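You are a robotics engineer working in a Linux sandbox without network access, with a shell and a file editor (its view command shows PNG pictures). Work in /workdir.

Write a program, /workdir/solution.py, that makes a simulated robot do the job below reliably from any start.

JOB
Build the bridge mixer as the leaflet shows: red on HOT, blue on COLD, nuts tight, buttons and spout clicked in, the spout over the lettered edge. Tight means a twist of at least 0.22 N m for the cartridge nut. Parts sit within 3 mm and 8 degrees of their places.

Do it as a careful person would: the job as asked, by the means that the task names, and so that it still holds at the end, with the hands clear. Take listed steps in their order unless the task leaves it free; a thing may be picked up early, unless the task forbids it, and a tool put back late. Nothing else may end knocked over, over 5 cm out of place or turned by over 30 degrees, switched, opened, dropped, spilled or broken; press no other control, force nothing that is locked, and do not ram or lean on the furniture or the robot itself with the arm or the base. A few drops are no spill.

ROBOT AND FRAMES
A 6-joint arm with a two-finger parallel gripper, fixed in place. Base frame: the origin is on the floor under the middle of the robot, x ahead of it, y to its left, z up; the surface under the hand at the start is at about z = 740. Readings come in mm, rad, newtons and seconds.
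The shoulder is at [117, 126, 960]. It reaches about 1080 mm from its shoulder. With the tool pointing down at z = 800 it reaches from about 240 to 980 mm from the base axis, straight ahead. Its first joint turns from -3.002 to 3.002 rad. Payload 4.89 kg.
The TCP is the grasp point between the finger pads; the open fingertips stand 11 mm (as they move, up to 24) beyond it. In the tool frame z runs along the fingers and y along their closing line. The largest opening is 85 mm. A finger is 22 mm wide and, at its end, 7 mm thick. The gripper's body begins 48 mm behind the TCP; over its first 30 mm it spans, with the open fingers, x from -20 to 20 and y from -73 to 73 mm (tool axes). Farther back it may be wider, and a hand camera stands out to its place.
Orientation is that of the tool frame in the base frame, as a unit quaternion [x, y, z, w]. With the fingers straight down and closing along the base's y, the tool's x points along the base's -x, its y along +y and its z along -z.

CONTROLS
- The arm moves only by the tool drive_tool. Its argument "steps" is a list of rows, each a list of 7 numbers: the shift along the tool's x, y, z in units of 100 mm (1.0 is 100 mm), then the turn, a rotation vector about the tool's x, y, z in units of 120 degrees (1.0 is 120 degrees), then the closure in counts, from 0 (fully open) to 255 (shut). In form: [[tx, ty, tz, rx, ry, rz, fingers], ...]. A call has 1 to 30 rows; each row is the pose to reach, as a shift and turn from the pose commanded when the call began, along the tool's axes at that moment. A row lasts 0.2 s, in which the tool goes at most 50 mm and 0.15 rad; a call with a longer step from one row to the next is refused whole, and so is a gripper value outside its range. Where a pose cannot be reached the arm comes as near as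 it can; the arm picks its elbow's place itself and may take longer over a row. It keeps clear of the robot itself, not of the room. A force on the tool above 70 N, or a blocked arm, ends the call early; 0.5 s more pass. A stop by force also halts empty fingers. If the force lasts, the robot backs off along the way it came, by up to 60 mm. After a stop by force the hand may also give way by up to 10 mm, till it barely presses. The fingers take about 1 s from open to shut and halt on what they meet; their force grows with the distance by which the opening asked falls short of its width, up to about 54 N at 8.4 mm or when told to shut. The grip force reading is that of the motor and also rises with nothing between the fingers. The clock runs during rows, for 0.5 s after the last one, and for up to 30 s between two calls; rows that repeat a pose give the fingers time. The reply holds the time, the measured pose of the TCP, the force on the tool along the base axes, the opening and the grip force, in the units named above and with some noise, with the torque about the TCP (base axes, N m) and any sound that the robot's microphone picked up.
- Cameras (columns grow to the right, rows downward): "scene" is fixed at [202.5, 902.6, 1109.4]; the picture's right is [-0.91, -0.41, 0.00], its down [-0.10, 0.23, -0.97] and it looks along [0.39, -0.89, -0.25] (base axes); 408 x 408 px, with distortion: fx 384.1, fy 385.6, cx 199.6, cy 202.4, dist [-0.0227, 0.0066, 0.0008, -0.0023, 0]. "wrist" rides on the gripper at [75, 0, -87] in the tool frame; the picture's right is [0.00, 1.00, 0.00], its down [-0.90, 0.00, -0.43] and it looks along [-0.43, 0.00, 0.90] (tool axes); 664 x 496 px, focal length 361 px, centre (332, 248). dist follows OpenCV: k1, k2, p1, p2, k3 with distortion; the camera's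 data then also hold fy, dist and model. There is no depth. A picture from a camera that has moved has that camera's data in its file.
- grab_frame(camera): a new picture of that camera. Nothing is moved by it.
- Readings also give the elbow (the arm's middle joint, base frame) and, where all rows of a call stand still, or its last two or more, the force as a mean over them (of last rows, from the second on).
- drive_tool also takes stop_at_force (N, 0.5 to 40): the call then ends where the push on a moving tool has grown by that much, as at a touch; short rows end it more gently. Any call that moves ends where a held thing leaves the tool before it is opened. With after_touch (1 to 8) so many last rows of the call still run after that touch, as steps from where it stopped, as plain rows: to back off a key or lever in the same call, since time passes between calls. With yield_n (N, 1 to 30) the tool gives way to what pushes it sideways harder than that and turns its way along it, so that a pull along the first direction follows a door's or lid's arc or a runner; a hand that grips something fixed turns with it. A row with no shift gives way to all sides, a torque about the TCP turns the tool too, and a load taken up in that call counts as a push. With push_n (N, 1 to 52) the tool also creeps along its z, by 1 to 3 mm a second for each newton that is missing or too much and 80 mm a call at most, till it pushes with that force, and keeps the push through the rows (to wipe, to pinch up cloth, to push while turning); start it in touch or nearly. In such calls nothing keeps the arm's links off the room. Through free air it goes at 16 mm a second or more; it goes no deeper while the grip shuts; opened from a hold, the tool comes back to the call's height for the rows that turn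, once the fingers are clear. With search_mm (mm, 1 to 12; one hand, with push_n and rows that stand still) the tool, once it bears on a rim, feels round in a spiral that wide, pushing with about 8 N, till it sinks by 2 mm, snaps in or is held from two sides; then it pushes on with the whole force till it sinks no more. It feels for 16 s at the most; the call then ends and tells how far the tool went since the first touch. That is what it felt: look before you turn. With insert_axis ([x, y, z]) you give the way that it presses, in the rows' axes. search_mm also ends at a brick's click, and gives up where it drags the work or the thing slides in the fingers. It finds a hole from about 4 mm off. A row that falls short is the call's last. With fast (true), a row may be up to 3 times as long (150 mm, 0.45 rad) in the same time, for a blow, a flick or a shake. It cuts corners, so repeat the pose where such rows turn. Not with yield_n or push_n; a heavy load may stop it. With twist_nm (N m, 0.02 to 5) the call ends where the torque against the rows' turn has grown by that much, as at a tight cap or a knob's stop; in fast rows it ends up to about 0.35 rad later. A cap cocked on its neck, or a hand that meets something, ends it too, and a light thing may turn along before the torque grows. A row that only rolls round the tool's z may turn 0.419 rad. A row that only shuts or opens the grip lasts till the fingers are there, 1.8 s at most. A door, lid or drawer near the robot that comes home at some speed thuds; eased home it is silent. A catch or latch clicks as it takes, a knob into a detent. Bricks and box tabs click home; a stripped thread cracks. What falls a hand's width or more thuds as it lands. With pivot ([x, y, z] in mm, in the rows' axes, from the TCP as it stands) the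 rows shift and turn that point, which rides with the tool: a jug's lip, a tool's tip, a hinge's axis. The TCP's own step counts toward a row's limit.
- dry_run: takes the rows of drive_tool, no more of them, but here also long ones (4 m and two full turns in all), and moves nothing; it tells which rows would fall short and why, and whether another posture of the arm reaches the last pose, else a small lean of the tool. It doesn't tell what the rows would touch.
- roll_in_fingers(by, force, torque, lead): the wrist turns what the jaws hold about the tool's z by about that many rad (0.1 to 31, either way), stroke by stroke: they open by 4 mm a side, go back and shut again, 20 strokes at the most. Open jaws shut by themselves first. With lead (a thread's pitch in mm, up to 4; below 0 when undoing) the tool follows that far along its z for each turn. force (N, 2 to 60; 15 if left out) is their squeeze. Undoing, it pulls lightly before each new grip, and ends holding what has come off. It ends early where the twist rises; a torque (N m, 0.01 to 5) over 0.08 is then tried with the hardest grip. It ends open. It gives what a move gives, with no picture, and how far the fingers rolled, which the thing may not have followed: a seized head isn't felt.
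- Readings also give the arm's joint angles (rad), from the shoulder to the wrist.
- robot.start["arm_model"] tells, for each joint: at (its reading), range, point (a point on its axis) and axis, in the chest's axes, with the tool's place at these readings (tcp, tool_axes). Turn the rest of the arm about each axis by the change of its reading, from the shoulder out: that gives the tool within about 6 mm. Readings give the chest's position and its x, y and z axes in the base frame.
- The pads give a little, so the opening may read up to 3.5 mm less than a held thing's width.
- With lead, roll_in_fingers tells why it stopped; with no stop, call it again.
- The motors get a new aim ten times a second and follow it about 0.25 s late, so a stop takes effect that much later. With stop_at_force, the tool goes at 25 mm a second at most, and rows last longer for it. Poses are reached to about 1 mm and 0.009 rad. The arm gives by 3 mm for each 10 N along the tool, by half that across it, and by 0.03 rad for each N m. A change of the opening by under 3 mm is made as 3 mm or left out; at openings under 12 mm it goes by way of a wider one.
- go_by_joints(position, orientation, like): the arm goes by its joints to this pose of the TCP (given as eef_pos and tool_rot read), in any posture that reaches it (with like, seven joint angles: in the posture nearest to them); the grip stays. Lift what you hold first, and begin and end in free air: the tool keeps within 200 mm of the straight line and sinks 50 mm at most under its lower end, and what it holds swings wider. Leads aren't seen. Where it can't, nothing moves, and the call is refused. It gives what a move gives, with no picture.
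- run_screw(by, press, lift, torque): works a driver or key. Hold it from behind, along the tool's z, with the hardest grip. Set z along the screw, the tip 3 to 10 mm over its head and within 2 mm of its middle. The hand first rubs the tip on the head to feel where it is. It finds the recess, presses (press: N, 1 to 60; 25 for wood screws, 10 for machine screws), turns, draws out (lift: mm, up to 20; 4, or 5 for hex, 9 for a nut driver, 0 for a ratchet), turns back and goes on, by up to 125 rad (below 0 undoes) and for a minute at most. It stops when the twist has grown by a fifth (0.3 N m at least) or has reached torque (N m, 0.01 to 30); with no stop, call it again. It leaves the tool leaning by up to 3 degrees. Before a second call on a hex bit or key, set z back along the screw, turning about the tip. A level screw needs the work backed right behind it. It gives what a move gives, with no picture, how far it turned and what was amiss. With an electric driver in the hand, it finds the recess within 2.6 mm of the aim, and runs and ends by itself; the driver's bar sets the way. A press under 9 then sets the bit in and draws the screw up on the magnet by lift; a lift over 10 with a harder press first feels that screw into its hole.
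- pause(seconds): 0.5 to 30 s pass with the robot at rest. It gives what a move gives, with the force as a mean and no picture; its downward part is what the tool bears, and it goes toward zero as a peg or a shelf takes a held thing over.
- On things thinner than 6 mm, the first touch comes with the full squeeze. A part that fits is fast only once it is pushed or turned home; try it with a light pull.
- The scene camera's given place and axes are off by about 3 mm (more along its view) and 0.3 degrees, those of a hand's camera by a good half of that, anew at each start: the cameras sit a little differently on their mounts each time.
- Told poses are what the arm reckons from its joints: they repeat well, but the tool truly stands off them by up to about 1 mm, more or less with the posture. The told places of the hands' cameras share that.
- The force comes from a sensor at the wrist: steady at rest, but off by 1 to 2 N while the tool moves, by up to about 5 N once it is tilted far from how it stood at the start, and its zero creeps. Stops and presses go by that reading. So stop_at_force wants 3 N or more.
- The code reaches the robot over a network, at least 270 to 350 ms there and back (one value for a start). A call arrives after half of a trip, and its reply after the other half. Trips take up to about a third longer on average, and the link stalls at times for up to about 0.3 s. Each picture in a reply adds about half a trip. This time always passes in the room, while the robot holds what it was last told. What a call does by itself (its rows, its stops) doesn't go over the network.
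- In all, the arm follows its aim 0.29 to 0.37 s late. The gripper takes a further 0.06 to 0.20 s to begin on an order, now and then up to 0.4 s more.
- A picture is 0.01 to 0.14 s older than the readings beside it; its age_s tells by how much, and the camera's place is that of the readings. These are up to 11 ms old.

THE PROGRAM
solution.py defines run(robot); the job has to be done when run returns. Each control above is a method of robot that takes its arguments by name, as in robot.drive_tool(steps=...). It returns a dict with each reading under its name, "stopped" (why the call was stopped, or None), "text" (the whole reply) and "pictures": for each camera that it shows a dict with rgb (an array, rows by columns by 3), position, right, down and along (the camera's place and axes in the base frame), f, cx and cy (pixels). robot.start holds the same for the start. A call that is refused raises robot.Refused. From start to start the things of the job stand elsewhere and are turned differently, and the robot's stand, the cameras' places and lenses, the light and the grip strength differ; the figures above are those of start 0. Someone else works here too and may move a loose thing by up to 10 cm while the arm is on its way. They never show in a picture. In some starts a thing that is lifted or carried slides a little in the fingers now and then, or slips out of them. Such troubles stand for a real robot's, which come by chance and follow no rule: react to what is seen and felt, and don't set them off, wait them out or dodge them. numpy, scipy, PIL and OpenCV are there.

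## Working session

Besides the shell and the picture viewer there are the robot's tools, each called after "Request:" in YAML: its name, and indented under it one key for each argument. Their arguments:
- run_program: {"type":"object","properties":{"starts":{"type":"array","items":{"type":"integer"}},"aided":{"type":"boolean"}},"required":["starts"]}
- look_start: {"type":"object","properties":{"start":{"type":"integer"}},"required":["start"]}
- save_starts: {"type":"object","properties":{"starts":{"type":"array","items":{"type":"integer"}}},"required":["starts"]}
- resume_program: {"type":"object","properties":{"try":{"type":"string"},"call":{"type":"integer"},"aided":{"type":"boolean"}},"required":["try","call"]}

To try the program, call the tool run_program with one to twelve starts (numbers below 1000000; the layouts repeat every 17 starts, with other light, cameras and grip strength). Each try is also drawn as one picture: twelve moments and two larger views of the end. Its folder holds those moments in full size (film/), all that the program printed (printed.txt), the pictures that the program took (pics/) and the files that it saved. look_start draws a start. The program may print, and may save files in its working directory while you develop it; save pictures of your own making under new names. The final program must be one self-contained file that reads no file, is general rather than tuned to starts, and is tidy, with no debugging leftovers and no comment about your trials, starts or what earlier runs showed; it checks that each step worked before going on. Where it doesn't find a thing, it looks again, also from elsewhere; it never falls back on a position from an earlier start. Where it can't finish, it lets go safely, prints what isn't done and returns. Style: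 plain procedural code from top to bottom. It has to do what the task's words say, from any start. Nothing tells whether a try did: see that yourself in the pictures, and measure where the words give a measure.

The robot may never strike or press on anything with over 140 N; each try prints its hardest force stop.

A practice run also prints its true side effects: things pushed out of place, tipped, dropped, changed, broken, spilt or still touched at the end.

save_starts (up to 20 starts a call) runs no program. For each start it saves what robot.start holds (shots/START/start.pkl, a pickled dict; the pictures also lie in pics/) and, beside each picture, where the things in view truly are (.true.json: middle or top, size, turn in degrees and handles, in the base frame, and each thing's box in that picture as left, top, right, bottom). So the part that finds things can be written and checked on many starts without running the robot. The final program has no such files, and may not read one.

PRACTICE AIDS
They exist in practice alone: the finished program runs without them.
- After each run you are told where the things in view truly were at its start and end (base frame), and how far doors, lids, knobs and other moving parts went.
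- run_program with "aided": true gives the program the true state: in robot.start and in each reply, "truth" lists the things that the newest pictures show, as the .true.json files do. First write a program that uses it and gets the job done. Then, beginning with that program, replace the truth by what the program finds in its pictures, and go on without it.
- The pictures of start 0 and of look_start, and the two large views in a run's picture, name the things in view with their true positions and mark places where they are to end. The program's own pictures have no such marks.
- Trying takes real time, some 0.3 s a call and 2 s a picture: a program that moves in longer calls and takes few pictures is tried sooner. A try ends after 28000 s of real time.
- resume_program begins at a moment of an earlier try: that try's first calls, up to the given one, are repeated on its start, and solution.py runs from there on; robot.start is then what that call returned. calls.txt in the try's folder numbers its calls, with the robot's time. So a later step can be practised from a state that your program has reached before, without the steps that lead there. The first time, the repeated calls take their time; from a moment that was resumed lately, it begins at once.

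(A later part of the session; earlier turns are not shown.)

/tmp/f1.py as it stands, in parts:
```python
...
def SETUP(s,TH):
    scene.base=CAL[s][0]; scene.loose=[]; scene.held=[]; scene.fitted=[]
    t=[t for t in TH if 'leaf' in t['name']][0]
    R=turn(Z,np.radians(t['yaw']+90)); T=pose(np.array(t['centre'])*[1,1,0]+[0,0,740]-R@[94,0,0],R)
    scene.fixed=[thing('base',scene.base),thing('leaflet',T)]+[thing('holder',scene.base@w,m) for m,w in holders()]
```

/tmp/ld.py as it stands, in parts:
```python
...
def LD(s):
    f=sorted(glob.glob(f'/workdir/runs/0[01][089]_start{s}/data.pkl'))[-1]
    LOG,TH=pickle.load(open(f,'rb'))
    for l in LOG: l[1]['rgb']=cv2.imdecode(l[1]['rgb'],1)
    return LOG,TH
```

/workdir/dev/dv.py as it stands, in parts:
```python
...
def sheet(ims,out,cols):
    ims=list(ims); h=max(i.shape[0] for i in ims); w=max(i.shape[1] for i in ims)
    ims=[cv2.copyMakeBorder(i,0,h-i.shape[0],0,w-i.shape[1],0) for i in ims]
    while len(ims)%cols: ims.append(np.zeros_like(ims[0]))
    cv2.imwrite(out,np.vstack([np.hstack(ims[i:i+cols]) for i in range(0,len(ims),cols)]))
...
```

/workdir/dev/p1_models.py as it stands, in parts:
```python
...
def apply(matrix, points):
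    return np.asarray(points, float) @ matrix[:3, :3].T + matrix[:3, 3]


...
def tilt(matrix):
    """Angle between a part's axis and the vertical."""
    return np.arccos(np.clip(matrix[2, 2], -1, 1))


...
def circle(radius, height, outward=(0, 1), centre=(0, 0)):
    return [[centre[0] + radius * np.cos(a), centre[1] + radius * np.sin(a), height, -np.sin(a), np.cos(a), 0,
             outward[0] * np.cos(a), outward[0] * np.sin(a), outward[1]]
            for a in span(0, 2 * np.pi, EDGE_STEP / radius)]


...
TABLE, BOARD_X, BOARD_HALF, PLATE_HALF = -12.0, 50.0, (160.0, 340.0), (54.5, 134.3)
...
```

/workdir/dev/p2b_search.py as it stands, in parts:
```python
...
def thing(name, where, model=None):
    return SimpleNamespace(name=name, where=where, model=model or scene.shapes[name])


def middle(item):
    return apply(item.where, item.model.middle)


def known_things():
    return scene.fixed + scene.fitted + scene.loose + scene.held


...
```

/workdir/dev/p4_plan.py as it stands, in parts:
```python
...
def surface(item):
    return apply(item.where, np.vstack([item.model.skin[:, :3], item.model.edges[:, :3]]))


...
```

```bash
cd /workdir; cat dev/p3_arm.py dev/p4_plan.py
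```

```text
# ---------------------------------------------------------------- the arm

DOWN = np.diag([-1.0, 1.0, -1.0])
CAMERA = pose((75, 0, -87), np.array([[0, -0.903, -0.4296], [1, 0, 0], [0, -0.4296, 0.903]]))
UPPER_ARM, FOREARM, SIDE_STEP, WRIST_STEP, HAND_LENGTH = 425.0, 392.2, 134.0, 100.0, 242.0
ROLL_LIMIT, OPEN, SHUT, FULL_WIDTH = 2.95, 0, 255, 85.3

arm = SimpleNamespace()


def start_arm(robot):
    arm.robot, arm.grip, arm.mount_error = robot, OPEN, pose()
    arm.shoulder = np.array(robot.start["chest position"], float) + robot.start["arm_model"]["point"][0]
    take_reading(robot.start)
    arm.aim = arm.tool


def take_reading(reply):
    arm.reply = reply
    arm.tool = pose(reply["eef_pos"], Rotation.from_quat(reply["tool_rot"]).as_matrix())
    arm.width, arm.roll = reply["grip_width"], reply["joint angles"][-1]
    arm.force = np.array(reply["contact_force"], float)


def posture(tool):
    """Reach to spare, first and last joint angle, and the places of the wrist's joints and the elbow."""
    wrist = tool[:3, 3] - HAND_LENGTH * tool[:3, 2] - arm.shoulder
    radius = max(np.hypot(wrist[0], wrist[1]), SIDE_STEP + 1)
    heading = np.arctan2(wrist[1], wrist[0]) - np.arcsin(SIDE_STEP / radius)
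    ahead, left = turn(Z, heading)[:, :2].T
    link = np.cross(tool[:3, 2], left)
    inner = wrist - WRIST_STEP * unit(link)
    end = inner - SIDE_STEP * left
    length = np.linalg.norm(end)
    rise = np.arctan2(end[2], end @ ahead) + np.arccos(
        np.clip((UPPER_ARM ** 2 + length ** 2 - FOREARM ** 2) / (2 * UPPER_ARM * length), -1, 1))
    elbow = UPPER_ARM * (np.cos(rise) * ahead + np.sin(rise) * Z)
    spare = min(UPPER_ARM + FOREARM - 6 - length, length - 230, radius - 270, 500 * (np.linalg.norm(link) - 0.4))
    roll = np.arctan2(left @ tool[:3, 0], left @ tool[:3, 1])
    return SimpleNamespace(spare=spare, heading=heading, roll=roll,
                           joints=arm.shoulder + np.array([wrist, inner, end, elbow]))


def within_reach(tool, margin=0):
    stance = posture(tool)
    return stance.spare > margin and abs(stance.roll) < ROLL_LIMIT


def drawn_in(tool):
    """The pose, drawn toward the shoulder as far as is needed to reach it."""
    inward = unit((arm.shoulder - tool[:3, 3]) * [1, 1, 0])
    far = np.linalg.norm((tool[:3, 3] - arm.shoulder)[:2]) > 600
    for distance in range(0, 200, 10):
        moved = shifted(tool, inward * distance * (1 if far else -1))
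        if posture(moved).spare > 2:
            return moved
    return tool


def lean_and_yaw(rotation):
    lean = swing(-Z, rotation[:, 2])
    return rotvec(lean), rotvec(lean.T @ rotation @ DOWN)[2]


def between(start, end, step=45.0, angle=0.135):
    """Poses along the straight way, turning the way round that the last joint allows."""
    (lean0, yaw0), (lean1, yaw1) = lean_and_yaw(start[:3, :3]), lean_and_yaw(end[:3, :3])
    first, last = posture(start), posture(end)
    by_joints = last.heading - first.heading - last.roll + first.roll
    yaw = yaw1 - yaw0 + 2 * np.pi * np.round((by_joints - yaw1 + yaw0) / (2 * np.pi))
    shift = end[:3, 3] - start[:3, 3]
    count = int(np.ceil(max(np.linalg.norm(shift) / step, (abs(yaw) + np.linalg.norm(lean1 - lean0)) / angle, 1e-3)))
    return [pose(start[:3, 3] + s * shift, turn(lean0 + s * (lean1 - lean0), 1) @ turn(Z, yaw0 + s * yaw) @ DOWN)
            for s in np.arange(1, count + 1) / count]


def drive(poses, **options):
    """Send poses as rows, and keep track of the pose that is commanded. Returns why it stopped, or None."""
    for first in range(0, len(poses), 30):
        batch = poses[first:first + 30]
        steps = [np.linalg.inv(arm.aim) @ p for p in batch]
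        rows = [[*map(float, s[:3, 3] / 100), *map(float, rotvec(s[:3, :3]) / np.radians(120)), arm.grip] for s in steps]
        take_reading(arm.robot.drive_tool(steps=rows, **options))
        along = arm.tool[:3, 2]
        give = 0.15 * (arm.force + along * (along @ arm.force)) * (np.linalg.norm(arm.force) > 4)
        shift = arm.tool[:3, 3] - give - batch[-1][:3, 3]
        twist = rotvec(arm.tool[:3, :3] @ batch[-1][:3, :3].T)
        arm.aim = pose(batch[-1][:3, 3] + shift * (0.35 if np.linalg.norm(shift) < 1.7 else 1),
                       turn(twist, 0.2 if np.linalg.norm(twist) < 0.014 else 1) @ batch[-1][:3, :3])
        if arm.reply["stopped"]:
            return arm.reply["stopped"]
    return None


def go(*stops, brisk=False, **options):
    """Move through these poses in straight lines."""
    poses = []
    for start, end in zip((arm.aim, *stops), stops):
        poses += between(start, end, 70, 0.3) if brisk else between(start, end)
    if brisk:
        poses[-1:] = between([arm.aim, *poses][-2], poses[-1], 35, 0.15)
        options["fast"] = True
    return drive(poses, **options)


def closure(width):
    return int(np.clip(round(3 * (FULL_WIDTH - width)), OPEN, SHUT))


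def set_grip(counts):
    arm.grip = counts
    drive([arm.aim])


def look():
    picture = arm.robot.grab_frame(camera="wrist")["pictures"]["wrist"]
    return make_view(picture, arm.tool, arm.width, arm.mount_error)


def viewpoint(target, distance, pixel, rotation):
    """The tool pose from which the target shows this far off the picture's middle, in focal lengths."""
    ray = rotation @ CAMERA[:3, :3] @ unit(np.array([*pixel, 1.0]))
    return pose(target - distance * ray - rotation @ CAMERA[:3, 3], rotation)


# ---------------------------------------------------------------- keeping clear

CAMERA_BOXES = np.array([((35, -20, -126), (104, 20, -76)), ((-60, -24, -120), (-30, 24, -76))], float)
CORNERS = grid((0, 1), (0, 1), (0, 1))
PLENTY = 20.0


def surface(item):
    return apply(item.where, np.vstack([item.model.skin[:, :3], item.model.edges[:, :3]]))


def surroundings(skip=None):
    """Points on everything that the hand could meet, apart from the part in it."""
    rim = np.array(block((*BOARD_HALF, 1), (0, 0, 0))["edges"])[:, :3]
    things = [item for item in scene.fixed + scene.fitted + scene.loose if item is not skip]
    return cKDTree(np.vstack([apply(scene.base, rim[rim[:, 2] > 0.5] + (BOARD_X, 0, -1)), *map(surface, things)]))


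def solid_hand(width, back=0):
    """The hand's boxes, drawn out backward to cover the way that it comes in."""
    boxes = np.vstack([hand_boxes(width), CAMERA_BOXES])
    boxes[:, 0, 2] -= back
    return boxes


def hand_corners(tool, boxes):
    return apply(tool, (boxes[:, :1] + CORNERS * (boxes[:, 1:] - boxes[:, :1])).reshape(-1, 3))


def distance_to(points, tool, boxes):
    local = (points - tool[:3, 3]) @ tool[:3, :3]
    local = local[((local > boxes[:, 0].min(0) - PLENTY) & (local < boxes[:, 1].max(0) + PLENTY)).all(1)]
    outside = np.maximum(np.maximum(boxes[:, :1] - local, local - boxes[:, 1:]), 0)
    return np.sqrt((outside ** 2).sum(2).min(initial=PLENTY ** 2))


def room(tool, boxes, obstacles):
    """The least gap that the hand and the arm leave to the floor and the obstacles, up to PLENTY."""
    corners = hand_corners(tool, boxes)
    least = (corners[:, 2] - floor_height(corners)).min() + 0.5
    if least <= 0:
        return least
    joints = np.vstack([apply(tool, (0, 0, -185)), posture(tool).joints])
    links = np.vstack([np.linspace(a, b, 5) for a, b in zip(joints, joints[1:])])
    least = min(least, obstacles.query(links, distance_upper_bound=90)[0].min() - 64, links[:, 2].min() - scene.base[2, 3] - 70)
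    return min(least, distance_to(obstacles.data, tool, boxes))


def part_room(item, where, obstacles):
    return min(obstacles.query(apply(where, item.model.hull), distance_upper_bound=60)[0].min(), 60)


def lowest(tool):
    """Height of the lowest point of the hand and of what it holds."""
    points = [hand_corners(tool, solid_hand(arm.width))] + [apply(tool @ item.in_hand, item.model.hull) for item in scene.held]
    return np.vstack(points)[:, 2].min()


def route_to(goal):
    """Stops on a clear way up, across and down to the goal; None if there is no such way."""
    obstacles, boxes, start = surroundings(), solid_hand(arm.width), arm.aim
    home = pose(apply(scene.base, (-140, 0, 0)), DOWN)

    def raised(tool, height):
        return drawn_in(shifted(tool, Z * max(0, height - lowest(tool))))

    def clear(first, last, margin, carried):
        return all(posture(tool).spare > -3 and room(tool, boxes, obstacles) > margin
                   and all(part_room(item, tool @ item.in_hand, obstacles) > margin for item in carried)
                   for tool in between(first, last, 20, 0.2))
    for height in scene.base[2, 3] + np.array([88, 115, 145, 180, 230, 290]):
        for detour in ([], [home]):
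            stops = [raised(tool, height) for tool in (start, *detour, goal)]
            if (all(clear(a, b, 10, scene.held) for a, b in zip(stops, stops[1:]))
                    and clear(start, stops[0], 0.5, []) and clear(stops[-1], goal, 1, scene.held)):
                return stops + [goal]
    return None


# ---------------------------------------------------------------- choosing a grasp

def part(width, tips, grip_top, top, seat, release=None, turns=None, pitch=16, push=6):
    """How a kind of part is handled; heights are in mm above the part's foot or the board.

    width, tips, grip_top: the opening that holds it, heights for the fingertips, and where the gripped zone ends.
    top, seat, release: the top of what it goes onto, where its foot ends, and where it is let go.
    turns: how many turns about its axis fit (None: any). pitch: the most slant of the hand while fitting it.
    """
    return SimpleNamespace(width=width, tips=tips, grip_top=grip_top, top=top, seat=seat, release=release or seat,
                           turns=turns, pitch=pitch, push=push)


CARTRIDGE = part(7.6, (49,), 63.6, top=NECK, seat=48, turns=4, push=16)
BUTTON = part(21, (2.5,), 10.6, top=118, seat=112.5)
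PARTS = {
    "red cartridge": CARTRIDGE,
    "blue cartridge": CARTRIDGE,
    "nut": part(34, (3, 6), 16.2, top=118, seat=63, release=68),
    "shroud": part(42, (6, 3, 11), 22, top=118, seat=58),
    "handle": part(35.7, (3, 5.5), 9.5, top=118, seat=94, turns=4, pitch=8),
    "red button": BUTTON,
    "blue button": BUTTON,
    "limiter": part(18, (8.5, 2.5), 16.6, top=NECK, seat=31.5, release=67.5),
    "ring": part(35.6, (4, 7), 16, top=NECK, seat=58),
    "lift rod": part(13.8, (68,), 81, top=GUIDE_TOP, seat=PLATE, pitch=76),
    "spout": part(17.7, (54, 42, 66, 30), 95, top=NECK, seat=NECK - COLLAR, turns=1, pitch=76),
}
BACK_OFF, HOVER, SPARE_OPENINGS = 45.0, 20.0, (16, 10, 6)


def grasps(item, most_pitch, exact):
    """Tool poses in a part's frame that pinch its axis, with their costs, the cheapest first."""
    kind, up = PARTS[item.name], item.where[2, :3]
    level = np.arctan2(up[1], up[0]) if tilt(item.where) > 0.1 else -np.arctan2(item.where[1, 0], item.where[0, 0])
    ways = level + np.arange(24) * np.pi / 12
    if item.name == "handle" or (kind.turns == 4 and exact):
        ways = (np.arange(4) + 0.5 * (item.name == "handle")) * np.pi / 2
    found = []
    for way, pitch in grid(ways, np.radians(np.arange(-135, 136, 7.5))):
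        rotation = turn(Z, way) @ turn(Y, pitch) @ DOWN
        lean = np.arccos(np.clip(-up @ rotation[:, 2], -1, 1))
        if abs(pitch) > np.radians(most_pitch) or lean > 1.15 or abs(up @ rotation[:, 1]) > 0.65:
            continue
        for (rank, low), past in product(enumerate(kind.tips), (11, 8.5, 6.5)):
            across, height = past - 11 * abs(np.cos(pitch)), low + 11 * abs(np.sin(pitch))
            if max(low, height - across * min(abs(np.tan(pitch)), 10)) > kind.grip_top - 3.5:
                continue
            tip = turn(Z, way) @ (-np.copysign(across, pitch), 0, height)
            cost = 5 * abs(pitch) + 2 * lean + 3 * abs(up @ rotation[:, 1]) + rank * 0.7 + (11 - past) / 2
            found.append((cost, pose(tip - finger_reach(kind.width) * rotation[:, 2], rotation)))
    return sorted(found, key=lambda entry: entry[0])


def pick_cost(item, grasp, obstacles):
    """How awkward a grasp is to take, and the opening to come in with; None if it cannot be taken."""
    tool, width, skin = item.where @ grasp, PARTS[item.name].width, surface(item)
    if not all(within_reach(shifted(tool, shift), 3) for shift in (0 * Z, 35 * Z, -BACK_OFF * tool[:3, 2])):
        return None
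    shut = room(tool, solid_hand(width), obstacles)
    if shut < 1.8 or distance_to(skin, tool, solid_hand(width + 3.6)) <= 0:
        return None
    for spare in SPARE_OPENINGS:
        boxes = solid_hand(width + spare, BACK_OFF)
        gap_left = min(room(tool, boxes, obstacles), 2 * distance_to(skin, tool, boxes))
        if gap_left > 2:
            return 8 / gap_left + 3 / shut + (16 - spare) / 5 + abs(posture(tool).roll) / 6, width + spare
    return None


def placing(item, grasp, goals, obstacles, enough=0):
    """The best of the (cost, pose) goals at which the hand can let the part go: (cost, pose), or None."""
    best, width = None, PARTS[item.name].width
    for cost, goal in goals:
        tool = goal @ grasp
        cost += abs(posture(tool).roll) / 6
        if best and (cost + 0.4 > best[0] or best[0] < enough):
            continue
        if all(within_reach(shifted(tool, shift), 8) for shift in (0 * Z, 80 * Z, -BACK_OFF * tool[:3, 2])):
            gap_left = room(tool, solid_hand(width + 1), obstacles)
            if gap_left > 1.2:
                gap_left = min(room(tool, solid_hand(width + 10, BACK_OFF), obstacles),
                               room(shifted(tool, 25 * Z), solid_hand(width), obstacles))
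            if gap_left > 1.2 and (not best or cost + 8 / gap_left < best[0]):
                best = cost + 8 / gap_left, goal
    return best


def seats(item, socket):
    """The poses in which a part may be let go at its socket."""
    kind = PARTS[item.name]
    spins = np.arange(kind.turns or 24) * 2 * np.pi / (kind.turns or 24)
    if item.name == "spout":
        spins = np.radians([0, -15, 15, -30, 30, -45, 45])
    return [(8 * abs(spin) * (item.name == "spout"), socket @ pose(kind.release * Z, turn(Z, spin))) for spin in spins]


def free_spots(item, obstacles):
    """A few level, roomy spots within easy reach."""
    spots = apply(scene.base, grid(np.arange(-260, 160, 20), np.arange(-320, 321, 20), (0,)))
    spots[:, 2] = floor_height(spots)
    ring = np.array(circle(item.model.radius + 12, 0))[:, :3]
    spots = spots[(floor_height(spots[:, None] + ring) == spots[:, 2:]).all(1) & (spots[:, 2] <= scene.base[2, 3])]
    gaps = obstacles.query(spots + 25 * Z)[0] - item.model.radius
    reach = np.linalg.norm((spots - arm.shoulder)[:, :2], axis=1)
    costs = 100 / gaps.clip(1, 70) + abs(reach - 500) / 120 + np.linalg.norm(spots - middle(item), axis=1) / 400
    chosen = []
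    for spot in spots[np.argsort(costs)]:
        if len(chosen) < 3 and all(np.linalg.norm(spot - other) > 120 for other in chosen):
            chosen.append(spot)
    return chosen


def parking_poses(item, grasp, spots):
    """Poses in which to set a part down so that it is easier to take: upright, or else lying within reach."""
    way = np.arctan2(-grasp[0, 1], grasp[1, 1])
    lying = item.name in ("spout", "lift rod") or grasp[2, 2] > 0
    spins = (-np.pi / 2, np.pi / 2) if item.name == "spout" else (-way, np.pi - way)[:1 + lying]
    slant = np.radians({"spout": 96, "lift rod": 86}.get(item.name, 90)) * lying
    goals = []
    for (rank, spot), heading, spin in product(enumerate(spots), np.arange(12) * np.pi / 6, spins):
        rotation = turn(Z, heading) @ turn(Y, slant) @ turn(Z, spin)
        outward = rotation[:2, 2] @ unit((spot - arm.shoulder)[:2])
        place = at_rest(item.model, rotation, spot[None])[0] - rotation @ item.model.middle
        goals.append((0.5 * rank + 2 * max(outward + 0.3, 0) * lying, pose(place, rotation)))
    return sorted(goals, key=lambda goal: goal[0])


def choose_grasp(item, socket, direct=True):
    """A grasp that serves to fit the part or, with direct off, to set it down better: (grasp, opening), or None."""
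    obstacles, best = surroundings(item), None
    spots = [] if direct else free_spots(item, obstacles)
    for cost, grasp in grasps(item, PARTS[item.name].pitch if direct else 135, direct):
        if best and cost + 1.5 > best[0]:
            break
        taking = pick_cost(item, grasp, obstacles)
        if taking and (not best or cost + taking[0] < best[0]):
            leaving = placing(item, grasp, seats(item, socket) if direct else parking_poses(item, grasp, spots), obstacles, 2.5)
            if leaving and (not best or cost + taking[0] + leaving[0] < best[0]):
                best = cost + taking[0] + leaving[0], grasp, taking[1]
    return best and best[1:]
```

```bash
cd /workdir; for f in /tmp/pl.py /tmp/ld.py /tmp/f1.py /tmp/sv.py /tmp/cal.py dev/collect.py dev/dv.py dev/mont.py; do echo "#### $f"; cat $f; done; ls runs/009_start0 runs/007_start0 shots/0 shots/0/pics; ls -la /tmp/ds0.pkl
```

```text
#### /tmp/pl.py
exec(open('/tmp/f1.py').read())
STEPS=[(n,y) for n in ('cartridge','nut','shroud','handle','button') for y in (SPACING,-SPACING)]
STEPS=[(('red ' if y>0 else 'blue ')+n if n in('cartridge','button') else n,(0,y,0)) for n,y in STEPS]+[('limiter',(0,0,0)),('ring',(0,0,0)),('lift rod',(GUIDE_X,0,0)),('spout',(0,0,0))]
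def desc(item,gr,op):
    T=item.where@gr
    return 'p%d l%d o%d r%.1f'%(np.degrees(np.arccos(-gr[2,2])),np.degrees(np.arccos(-T[2,2])),op-PARTS[item.name].width,room(T,solid_hand(op,45),surroundings(item)))
if __name__=='__main__':
  for s in map(int,sys.argv[1:]):
    L,TH=LD(s); SETUP(s,TH); st=pickle.load(open(f'shots/{s}/start.pkl','rb'))
    arm.shoulder=np.array(st['chest position'],float)+st['arm_model']['point'][0]
    scene.loose=[thing(n,w) for n,w in pickle.load(open(f'/tmp/stock{s}.pkl','rb'))]
    out=[];t0=time.time()
    for n,c in STEPS:
        sock=scene.base@pose(c); item=min([x for x in scene.loose if x.name==n],key=lambda x:np.linalg.norm(middle(x)-sock[:3,3])); txt=''
        for k in range(3):
            t1=time.time(); p=choose_grasp(item,sock)
            if p:
                d=desc(item,*p); txt+=d
                if n=='spout': txt+=' spin%d'%np.degrees(rotvec(placing(item,p[0],seats(item,sock),surroundings(item))[1][:3,:3])[2])
                break
            p=choose_grasp(item,sock,False)
            if not p: txt+='NONE'; break
            txt+='PARK('+desc(item,*p)+') '
            ob=surroundings(item); item.where=placing(item,p[0],parking_poses(item,p[0],free_spots(item,ob)),ob)[1]
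        if not txt.startswith('p0 l0 o16') or float(txt.split('r')[-1].split()[0])<2.4: out.append(n+': '+txt)
        scene.loose.remove(item) if False else scene.loose.pop([x is item for x in scene.loose].index(True)); item.where=sock@pose(PARTS[n].seat*Z); scene.fitted.append(item)
    print(s,round(time.time()-t0),'; '.join(out),flush=True)
#### /tmp/ld.py
__import__('sys').path.insert(0,'/workdir/dev')
from dv import *
g=load_src(['p1_models.py','p2_vision.py','p2b_search.py','p3_arm.py','p4_plan.py']); globals().update({k:v for k,v in g.items() if k[0]!='_'})
def LD(s):
    f=sorted(glob.glob(f'/workdir/runs/0[01][089]_start{s}/data.pkl'))[-1]
    LOG,TH=pickle.load(open(f,'rb'))
    for l in LOG: l[1]['rgb']=cv2.imdecode(l[1]['rgb'],1)
    return LOG,TH
#### /tmp/f1.py
exec(open('/tmp/ld.py').read())
CAL=pickle.load(open('/tmp/cal.pkl','rb'))
def VS(s,tags):
    L,TH=LD(s); return [make_view(l[1],l[2],l[3],CAL[s][1]) for l in L if l[0].startswith(tags)],TH
def sees(v,p,m=25):
    px=project(v,np.array(p,float))[0]; return all(lookup(v.free,px+d) for d in ([0,0],[m,0],[-m,0],[0,m],[0,-m]))
scene.shapes=build_shapes()
def SETUP(s,TH):
    scene.base=CAL[s][0]; scene.loose=[]; scene.held=[]; scene.fitted=[]
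    t=[t for t in TH if 'leaf' in t['name']][0]
    R=turn(Z,np.radians(t['yaw']+90)); T=pose(np.array(t['centre'])*[1,1,0]+[0,0,740]-R@[94,0,0],R)
    scene.fixed=[thing('base',scene.base),thing('leaflet',T)]+[thing('holder',scene.base@w,m) for m,w in holders()]
#### /tmp/sv.py
exec(open('/tmp/f1.py').read())
NM={'cartridge nut':'nut','tap shroud':'shroud','cross handle':'handle','flow limiter':'limiter','spout ring':'ring','swan-neck spout':'spout'}
g['DEBUG']=int(sys.argv[1])
for s in map(int,sys.argv[2:]):
    vs,TH=VS(s,('survey','close')); SETUP(s,TH); t0=time.time()
    take_stock(vs,apply(scene.base,(40,10,0)),(300,530))
    out=[]; pickle.dump([(x.name,x.where) for x in scene.loose],open(f'/tmp/stock{s}.pkl','wb'))
    for t in TH:
        if t['name'].startswith('mixer'): continue
        n=NM.get(t['name'],t['name']); c=[x for x in scene.loose if x.name==n]
        if not c: out.append('MISS '+n); continue
        x=min(c,key=lambda x:np.linalg.norm(middle(x)-t['centre'])); d=np.linalg.norm(middle(x)-t['centre']); a=np.degrees(tilt(x.where))
        if d>2.6 or abs(a-t['tilt'])>5: out.append('%s d%.1f tilt %d/%d'%(n,d,a,t['tilt']))
    print(s,round(time.time()-t0),out,flush=True)
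#### /tmp/cal.py
exec(open('/tmp/ld.py').read())
SH=build_shapes()
def blobs(view,colour,least=12):
    count,_,stats,centres=cv2.connectedComponentsWithStats(((view.colours==colour)&view.free).astype(np.uint8))
    return centres[1:][stats[1:,4]>=least]
def spot_base(view):
    best=(0,None)
    for hot in on_plane(view,blobs(view,RED),752+PLATE):
        for cold in on_plane(view,blobs(view,BLUE),752+PLATE):
            if abs(np.linalg.norm(hot-cold)-2*SPACING)<12:
                R=turn(Z,np.arctan2(*(cold-hot)[:2]*[1,-1]))
                T=refine(SH['base'],pose((hot+cold)/2-R@[DOT_X,0,PLATE],R),[view],slack=(8,8,8,1e-4,1e-4,.1))
                m=match(SH['base'],T,[view])[0]
                if m>best[0]: best=(m,T)
    return best
def calibrate(T,views):
    err=pose(); gone=np.zeros(12)
    prior=np.diag(np.array([10,10,10,1e-4,1e-4,.1,2,2,2,.005,.005,.005])**-2.)
    for reach in (12,10,8,6,4,3,2,2):
        rows,off,ws=[],[],[]
        for v in views:
            p,s,o,w=edge_equations(SH['base'],T,v,reach); Rc=v.camera[:3,:3]
            rows.append(np.c_[s,np.cross(p-T[:3,3],s),-s@Rc,-np.cross(p-v.camera[:3,3],s)@Rc]); off.append(o); ws.append(w)
        st=solve(np.vstack(rows),np.concatenate(off),np.concatenate(ws),prior,-gone,reach); gone+=st
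        T=nudged(T,st[:6],T[:3,3]); E=pose(st[6:9],turn(st[9:],1)); err=err@E
        for v in views: v.camera=v.camera@E
    return T,err
if __name__=='__main__':
    out={}
    for s in range(17):
        L,TH=LD(s); t0=time.time()
        v=make_view(L[0][1],L[0][2],L[0][3],pose()); m,T=spot_base(v)
        vs=[make_view(l[1],l[2],l[3],pose()) for l in L if l[0]=='cal']
        T2,err=calibrate(T,vs); out[s]=(T2,err)
        print(s,round(m,2),T[:3,3].round(1),T2[:3,3].round(2),np.degrees(rotvec(T2[:3,:3]))[2].round(2),err[:3,3].round(2),np.degrees(rotvec(err[:3,:3])).round(2),[round(match(SH['base'],T2,[v])[0],2) for v in vs],round(time.time()-t0,1))
    pickle.dump(out,open('/tmp/cal.pkl','wb'))
#### dev/collect.py
import pickle,time
LOG=[]
def shot(tag):
    r=arm.robot.grab_frame(camera="wrist"); p=dict(r['pictures']['wrist']); p['rgb']=cv2.imencode('.png',p['rgb'])[1]
    LOG.append((tag,p,arm.tool,arm.width,r.get('truth')))
    t=r.get('truth'); t=t['things'] if isinstance(t,dict) else t
    for x in t or []: TH[(x['name'],tuple(x['centre']))]=x
TH={}
def stand(target,dist,pixel,yaw=0,leans=(0,12,24,36)):
    for lean in leans:
        T=viewpoint(np.array(target,float),dist,pixel,turn(Z,yaw)@turn(Y,-np.radians(lean))@DOWN)
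        if within_reach(T,3): return T
    print('no stand',target); return drawn_in(T)
def gob(T):
    s=go(T,brisk=True)
    e=np.linalg.norm(arm.tool[:3,3]-T[:3,3])
    if s or e>2 or abs(posture(arm.tool).roll-arm.roll)>0.02: print('off',s,round(e,1),T[:3,3].round(),posture(T).spare,posture(arm.tool).roll,arm.roll)
def run(robot):
    t0=time.time(); start_arm(robot)
    gob(stand((700,50,770),470,(0,-0.25))); shot('over')
    b=[x for x in TH.values() if x['name']=='mixer base'][0]['centre']; B=np.array([b[0],b[1],752.])
    for yaw,lean,d in ((0,0,300),(2.1,0,250),(1.0,25,270),(-1.0,25,270),(-2.1,0,250),(0,-15,240)):
        gob(stand(B+[0,0,60],d,(0,-0.2),yaw,(lean,))); shot('cal')
    for i,x in enumerate((-150,40,220)):
        for y in (-420,-205,10,225,440)[::(-1)**i]:
            gob(stand(B+[x,y,0],330,(0,-0.22))); shot('survey')
    parts=[x for x in TH.values() if not x['name'].startswith('mixer')]
    hard=[x for x in parts if x['tilt']>2 or x['name'] in('swan-neck spout','lift rod','spout ring')]
    for x in sorted(hard,key=lambda x:x['centre'][1]):
        c=np.array(x['centre']); yaw=np.arctan2(c[1],c[0]-60); d=260 if x['name']=='swan-neck spout' else 200
        for px in ((-0.33,-0.35),(0.33,-0.1)):
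            T=stand(c,d,px,yaw); T[2,3]=max(T[2,3],915 if any(p['name']=='swan-neck spout' and p['tilt']<10 for p in parts) else 860)
            gob(T); shot('close '+x['name']+' %d %d'%tuple(c[:2]))
    pickle.dump((LOG,list(TH.values())),open('data.pkl','wb'))
    print([(x['centre'],x['size'],x['yaw'],x['tilt'],x['foot_top_z']) for x in TH.values() if x['name']=='mixer leaflet'],B,len(parts),time.time()-t0)
#### dev/dv.py
import sys,pickle,glob,json,time,os
import numpy as np, cv2
def load_src(parts):
    src=''.join(open('/workdir/dev/'+p).read() for p in parts)
    g={}; exec(compile(src,'src','exec'),g); return g
def overlay(g,view,items,centre=None,half=60,scale=4,mask=False):
    if centre is None: centre=g['project'](view,g['apply'](items[0][1],items[0][0].middle))[0]
    c=np.rint(centre).astype(int); im=view.rgb[...,::-1].copy()
    if mask: im[~view.free]=im[~view.free]//2+[60,0,60]
    im=cv2.copyMakeBorder(im,1000,1000,1000,1000,0)
    c=c.clip(-500,1000)
    im=im[c[1]+1000-half:c[1]+1000+half,c[0]+1000-half:c[0]+1000+half]
    im=cv2.resize(im,None,fx=scale,fy=scale,interpolation=cv2.INTER_CUBIC)
    for m,T in items:
        _,px,n=g['outline'](m,T,view)
        for p in (px-c+half+0.5)*scale-0.5: cv2.circle(im,tuple(np.rint(p*16).astype(int)),14,(255,0,255),-1,cv2.LINE_AA,4)
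    return im
def sheet(ims,out,cols):
    ims=list(ims); h=max(i.shape[0] for i in ims); w=max(i.shape[1] for i in ims)
    ims=[cv2.copyMakeBorder(i,0,h-i.shape[0],0,w-i.shape[1],0) for i in ims]
    while len(ims)%cols: ims.append(np.zeros_like(ims[0]))
    cv2.imwrite(out,np.vstack([np.hstack(ims[i:i+cols]) for i in range(0,len(ims),cols)]))
def fit_dims(g,build,par,groups,calib=False,iters=(6,4,3,2,2),slack=(8,8,8,.3,.3,.3),sig=3):
    """groups: list of [T,views,slack]; fits the params (dict) and poses."""
    from scipy.spatial import cKDTree
    keys=list(par); par=dict(par); err=np.eye(4); p0=dict(par)
    for reach in iters:
        m=build(**par); ms=[build(**{**par,k:par[k]+0.2}) for k in keys]
        n=len(keys)+6*len(groups)+6; rows=[];off=[];ws=[]
        for gi,G in enumerate(groups):
            T=G[0]; piv=T[:3,3]
            for v in G[1]:
                P,px,nr=g['outline'](m,T,v); k=g['lookup'](v.free,px); px,nr=px[k],nr[k]
                p,s,o,w=g['edge_equations'](m,T,v,reach)
                if not len(o): continue
                J=np.zeros((len(o),n))
                for j,m2 in enumerate(ms):
                    P2,px2,nr2=g['outline'](m2,T,v)
                    d,i=cKDTree(np.c_[P2,3*g['doubled'](nr2)]).query(np.c_[p,3*g['doubled'](nr)])
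                    x=((px2[i]-px)*g['unit'](nr+nr2[i]*np.sign((nr*nr2[i]).sum(1))[:,None])).sum(1)/0.2
                    J[:,j]=np.where((d<1.6)&(abs(x)<6),x,0)
                a=len(keys)+6*gi; J[:,a:a+6]=np.c_[s,np.cross(p-piv,s)]
                Rc=v.camera[:3,:3]; J[:,-6:]=np.c_[-s@Rc,-np.cross(p-v.camera[:3,3],s)@Rc]
                rows.append(J);off.append(o);ws.append(w)
        pr=[sig/10]*len(keys)+sum([list(G[2]) for G in groups],[])+([2,2,2,.005,.005,.005] if calib else [1e-6]*6)
        st=g['solve'](np.vstack(rows),np.concatenate(off),np.concatenate(ws),np.diag(np.array(pr)**-2.),np.zeros(n),reach)
        for j,k in enumerate(keys): par[k]+=st[j]
        E=g['pose'](st[-6:-3],g['turn'](st[-3:],1)); err=err@E; seen=set()
        for gi,G in enumerate(groups):
            a=len(keys)+6*gi; G[0]=g['nudged'](G[0],st[a:a+6],G[0][:3,3].copy())
            for v in G[1]:
                if id(v) not in seen: v.camera=v.camera@E; seen.add(id(v))
    m=build(**par)
    print({k:round(float(v),2) for k,v in par.items()})
    for G in groups: print('  ',G[0][:3,3].round(2),np.degrees(g['rotvec'](G[0][:3,:3])).round(1),np.round(g['match'](m,G[0],G[1]),2))
    return m,err
#### dev/mont.py
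import sys,cv2,numpy as np
def mont(fs,out,cols=3,scale=1,crop=None):
    ims=[]
    for f in fs:
        im=cv2.imread(f) if isinstance(f,str) else f
        if crop: im=im[crop[1]:crop[3],crop[0]:crop[2]]
        if scale!=1: im=cv2.resize(im,None,fx=scale,fy=scale,interpolation=cv2.INTER_CUBIC if scale>1 else cv2.INTER_AREA)
        im=np.ascontiguousarray(im)
        if isinstance(f,str): cv2.putText(im,f.split('/')[-1][:-4],(5,15),0,.5,(0,255,255),1)
        ims.append(im)
    while len(ims)%cols: ims.append(np.zeros_like(ims[0]))
    cv2.imwrite(out,np.vstack([np.hstack(ims[i:i+cols]) for i in range(0,len(ims),cols)]))
if __name__=='__main__':
    a=sys.argv; crop=tuple(map(int,a[4].split(','))) if a[4]!='-' else None
    mont(a[5:],a[1],int(a[2]),float(a[3]),crop)
runs/007_start0:
calls.txt
d_button.pkl
d_handle.pkl
d_lim.pkl
d_nut.pkl
d_shroud.pkl
film.png
h_button.pkl
h_handle.pkl
h_lim.pkl
h_shroud.pkl
my_d_button.png
my_d_handle.png
my_d_lim.png
my_d_nut.png
my_d_shroud.png
my_h_button.png
my_h_handle.png
my_h_lim.png
my_h_shroud.png
my_o_handle.png
o_handle.pkl
printed.txt
solution.py

runs/009_start0:
calls.txt
data.pkl
film.png
printed.txt
solution.py

shots/0:
pics
start.pkl

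shots/0/pics:
000_scene.json
000_scene.png
000_scene.true.json
000_wrist.json
000_wrist.png
000_wrist.true.json
-rw-r--r-- 1 agent agent 10833 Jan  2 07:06 /tmp/ds0.pkl
```

View /workdir/start0/pics/000_wrist.png

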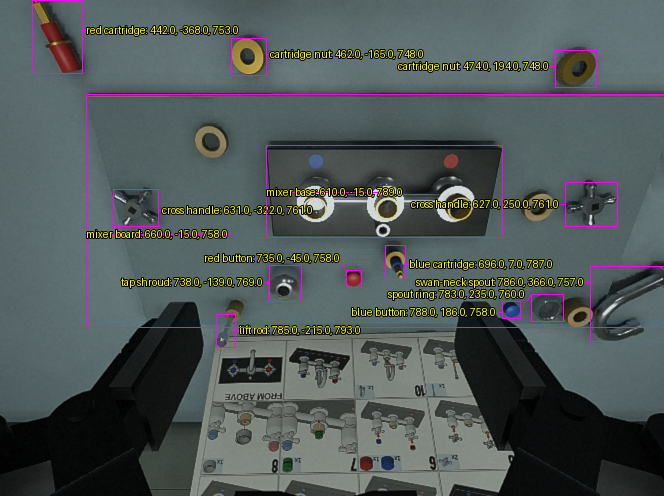

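View /workdir/start0/pics/000_scene.png

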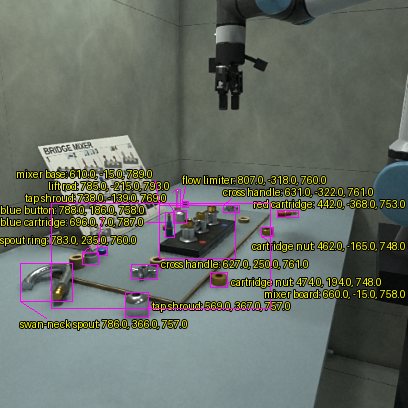

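```bash
cd /workdir; export OMP_NUM_THREADS=1 OPENBLAS_NUM_THREADS=1; sed -i 's/np.arccos(-gr\[2,2\])/np.arccos(np.clip(-gr[2,2],-1,1))/; s/np.arccos(-T\[2,2\])/np.arccos(np.clip(-T[2,2],-1,1))/' /tmp/pl.py; cp /tmp/pl.py dev/; (python3 /tmp/pl.py 0 1 2 3 4 5 6 7 8 > /tmp/pl_a.txt 2>&1 &) ; python3 /tmp/pl.py 9 10 11 12 13 14 15 16 > /tmp/pl_b.txt 2>&1; sleep 20; cat /tmp/pl_a.txt /tmp/pl_b.txt
```

```text
0 49 red cartridge: PARK(p22 l62 o16 r3.6) p0 l0 o16 r20.0; red button: p7 l5 o16 r4.0; limiter: p7 l6 o16 r9.8; spout: p45 l38 o16 r6.7 spin0
1 34 blue cartridge: p0 l1 o16 r20.0; nut: p0 l26 o16 r8.0; nut: p0 l28 o16 r7.4; handle: p7 l23 o16 r5.4; handle: p0 l19 o16 r2.4; red button: p0 l1 o16 r4.1; ring: p7 l7 o16 r8.4; lift rod: p0 l1 o16 r20.0; spout: p7 l4 o16 r20.0 spin0
2 35 nut: p0 l1 o16 r7.2; nut: p0 l2 o16 r7.1; shroud: p0 l17 o16 r11.0; handle: p0 l1 o16 r7.5; red button: p7 l5 o16 r3.9; limiter: p7 l5 o16 r9.3; spout: p45 l38 o16 r5.6 spin0
3 32 handle: p0 l1 o16 r8.2; handle: p7 l7 o16 r5.5; spout: p52 l36 o16 r7.9 spin0
4 33 nut: p0 l25 o16 r8.0; handle: p0 l1 o6 r2.4; handle: p0 l19 o16 r2.8; limiter: p7 l5 o16 r9.8; ring: p15 l27 o16 r3.6; spout: p52 l36 o16 r8.2 spin0
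5 37 red cartridge: PARK(p22 l62 o16 r3.9) p0 l0 o16 r20.0; blue cartridge: p7 l8 o16 r13.7; nut: p0 l2 o16 r7.7; nut: p0 l27 o16 r8.0; shroud: p0 l1 o16 r9.0; handle: p0 l2 o16 r6.8; handle: p7 l22 o16 r4.2; red button: p7 l5 o16 r3.6; blue button: p0 l1 o16 r3.6; limiter: p0 l1 o16 r8.9; spout: p37 l35 o16 r20.0 spin0
9 42 blue cartridge: p0 l1 o16 r20.0; nut: p0 l1 o16 r8.5; nut: p0 l25 o16 r7.3; shroud: p0 l1 o16 r8.1; handle: p0 l2 o16 r7.2; red button: p7 l4 o16 r4.3; limiter: p0 l1 o16 r8.9; ring: p0 l1 o16 r8.5; spout: NONE
10 12 nut: p0 l34 o16 r7.9; shroud: p0 l1 o16 r8.9; handle: p0 l1 o16 r7.4; red button: p7 l5 o16 r3.7; blue button: p0 l1 o16 r3.7; limiter: NONE; ring: p15 l19 o16 r8.8; spout: p52 l35 o16 r10.1 spin0
11 15 nut: p0 l1 o16 r7.7; shroud: p7 l7 o16 r8.1; shroud: p0 l17 o16 r11.8; handle: p0 l1 o16 r6.7; handle: NONE; red button: p0 l1 o16 r3.4; limiter: p0 l1 o16 r4.3; ring: PARK(p29 l15 o16 r12.3) p0 l0 o16 r9.9; lift rod: p15 l16 o16 r20.0; spout: NONE
12 34 nut: p0 l1 o16 r7.6; nut: p0 l1 o16 r7.7; shroud: p0 l20 o16 r8.2; handle: p0 l1 o16 r8.6; handle: PARK(p15 l21 o16 r5.6) p0 l0 o16 r8.4; red button: p7 l5 o16 r4.6; blue button: p0 l1 o16 r4.0; limiter: p7 l5 o16 r10.4; spout: NONE
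13 35 nut: p0 l4 o16 r8.6; nut: p0 l3 o16 r8.3; shroud: p0 l3 o16 r8.7; shroud: p0 l26 o16 r8.3; red button: p7 l3 o16 r5.2; blue button: p7 l5 o16 r4.1; limiter: p7 l3 o16 r11.1; ring: p0 l1 o16 r9.9; spout: PARK(p97 l2 o16 r5.8) p67 l28 o16 r5.7 spin0
14 14 nut: p0 l30 o16 r7.9; nut: p0 l1 o16 r7.9; handle: p0 l1 o16 r8.1; handle: PARK(p59 l37 o16 r7.4) p0 l0 o16 r8.4; limiter: NONE; ring: p15 l12 o16 r3.0; spout: p45 l42 o16 r6.9 spin0
15 32 nut: p0 l1 o16 r8.5; nut: p0 l37 o16 r8.5; shroud: p0 l10 o16 r10.4; shroud: p0 l3 o16 r10.3; handle: p7 l2 o16 r7.7; handle: p0 l2 o16 r6.0; red button: p7 l6 o16 r2.7; blue button: p7 l2 o16 r5.8; limiter: p7 l4 o16 r9.4; ring: p7 l8 o6 r2.9; spout: PARK(p97 l9 o16 r3.8) p67 l28 o16 r5.7 spin0
16 16 handle: NONE; handle: PARK(p59 l42 o6 r2.4) p0 l0 o16 r8.4; red button: p0 l1 o16 r3.5; limiter: p15 l15 o16 r9.1; ring: p7 l7 o16 r8.6; spout: PARK(p75 l21 o16 r5.3) p52 l43 o16 r4.6 spin0
```

```bash
cd /workdir; export OMP_NUM_THREADS=1 OPENBLAS_NUM_THREADS=1; sleep 45; tail -3 /tmp/pl_a.txt; cat > /tmp/top.py <<'E'
exec(open('/tmp/f1.py').read())
def topview(scale=0.8):
    im=np.full((int(1100*scale),int(800*scale),3),255,np.uint8)
    def P(p): 
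        p=np.atleast_2d(p); return np.c_[(p[:,0]-350)*scale,(600-p[:,1])*scale].astype(np.int32)
    c=apply(scene.base,[(BOARD_X+a*BOARD_HALF[0],b*BOARD_HALF[1],0) for a,b in((-1,-1),(1,-1),(1,1),(-1,1))])
    cv2.polylines(im,[P(c)],True,(0,0,0))
    for it in known_things():
        pts=surface(it)
        if it.name=='leaflet': pts=pts[pts[:,2]<800]
        for q,z in zip(P(pts),pts[:,2]): cv2.circle(im,tuple(map(int,q)),0,(int(min(255,(z-740)*3)),80,200 if it in scene.loose[:0] else 50),-1)
        if it.name not in('holder','base','leaflet'): cv2.putText(im,it.name+' %d'%np.degrees(tilt(it.where)),tuple(map(int,P(middle(it))[0]+[8,-12])),0,.35,(0,0,200))
    return im
if __name__=='__main__':
  ims=[]
  for s in map(int,sys.argv[1:]):
    L,TH=LD(s); SETUP(s,TH)
    scene.loose=[thing(n,w) for n,w in pickle.load(open(f'/tmp/stock{s}.pkl','rb'))]
    im=topview(); cv2.putText(im,str(s),(10,30),0,1,(0,0,0)); ims.append(im)
  sheet(ims,'/tmp/o.png',3)
E
python3 /tmp/top.py 9 10 11 12 14 16
```

```text
4 33 nut: p0 l25 o16 r8.0; handle: p0 l1 o6 r2.4; handle: p0 l19 o16 r2.8; limiter: p7 l5 o16 r9.8; ring: p15 l27 o16 r3.6; spout: p52 l36 o16 r8.2 spin0
5 37 red cartridge: PARK(p22 l62 o16 r3.9) p0 l0 o16 r20.0; blue cartridge: p7 l8 o16 r13.7; nut: p0 l2 o16 r7.7; nut: p0 l27 o16 r8.0; shroud: p0 l1 o16 r9.0; handle: p0 l2 o16 r6.8; handle: p7 l22 o16 r4.2; red button: p7 l5 o16 r3.6; blue button: p0 l1 o16 r3.6; limiter: p0 l1 o16 r8.9; spout: p37 l35 o16 r20.0 spin0
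6 40 nut: PARK(p45 l45 o16 r8.1) p0 l0 o16 r8.7; shroud: p0 l18 o16 r11.8; handle: p0 l1 o16 r7.0; red button: p7 l5 o16 r4.1; limiter: p7 l6 o16 r9.5; spout: PARK(p97 l0 o10 r3.1) p67 l28 o16 r5.7 spin0
```

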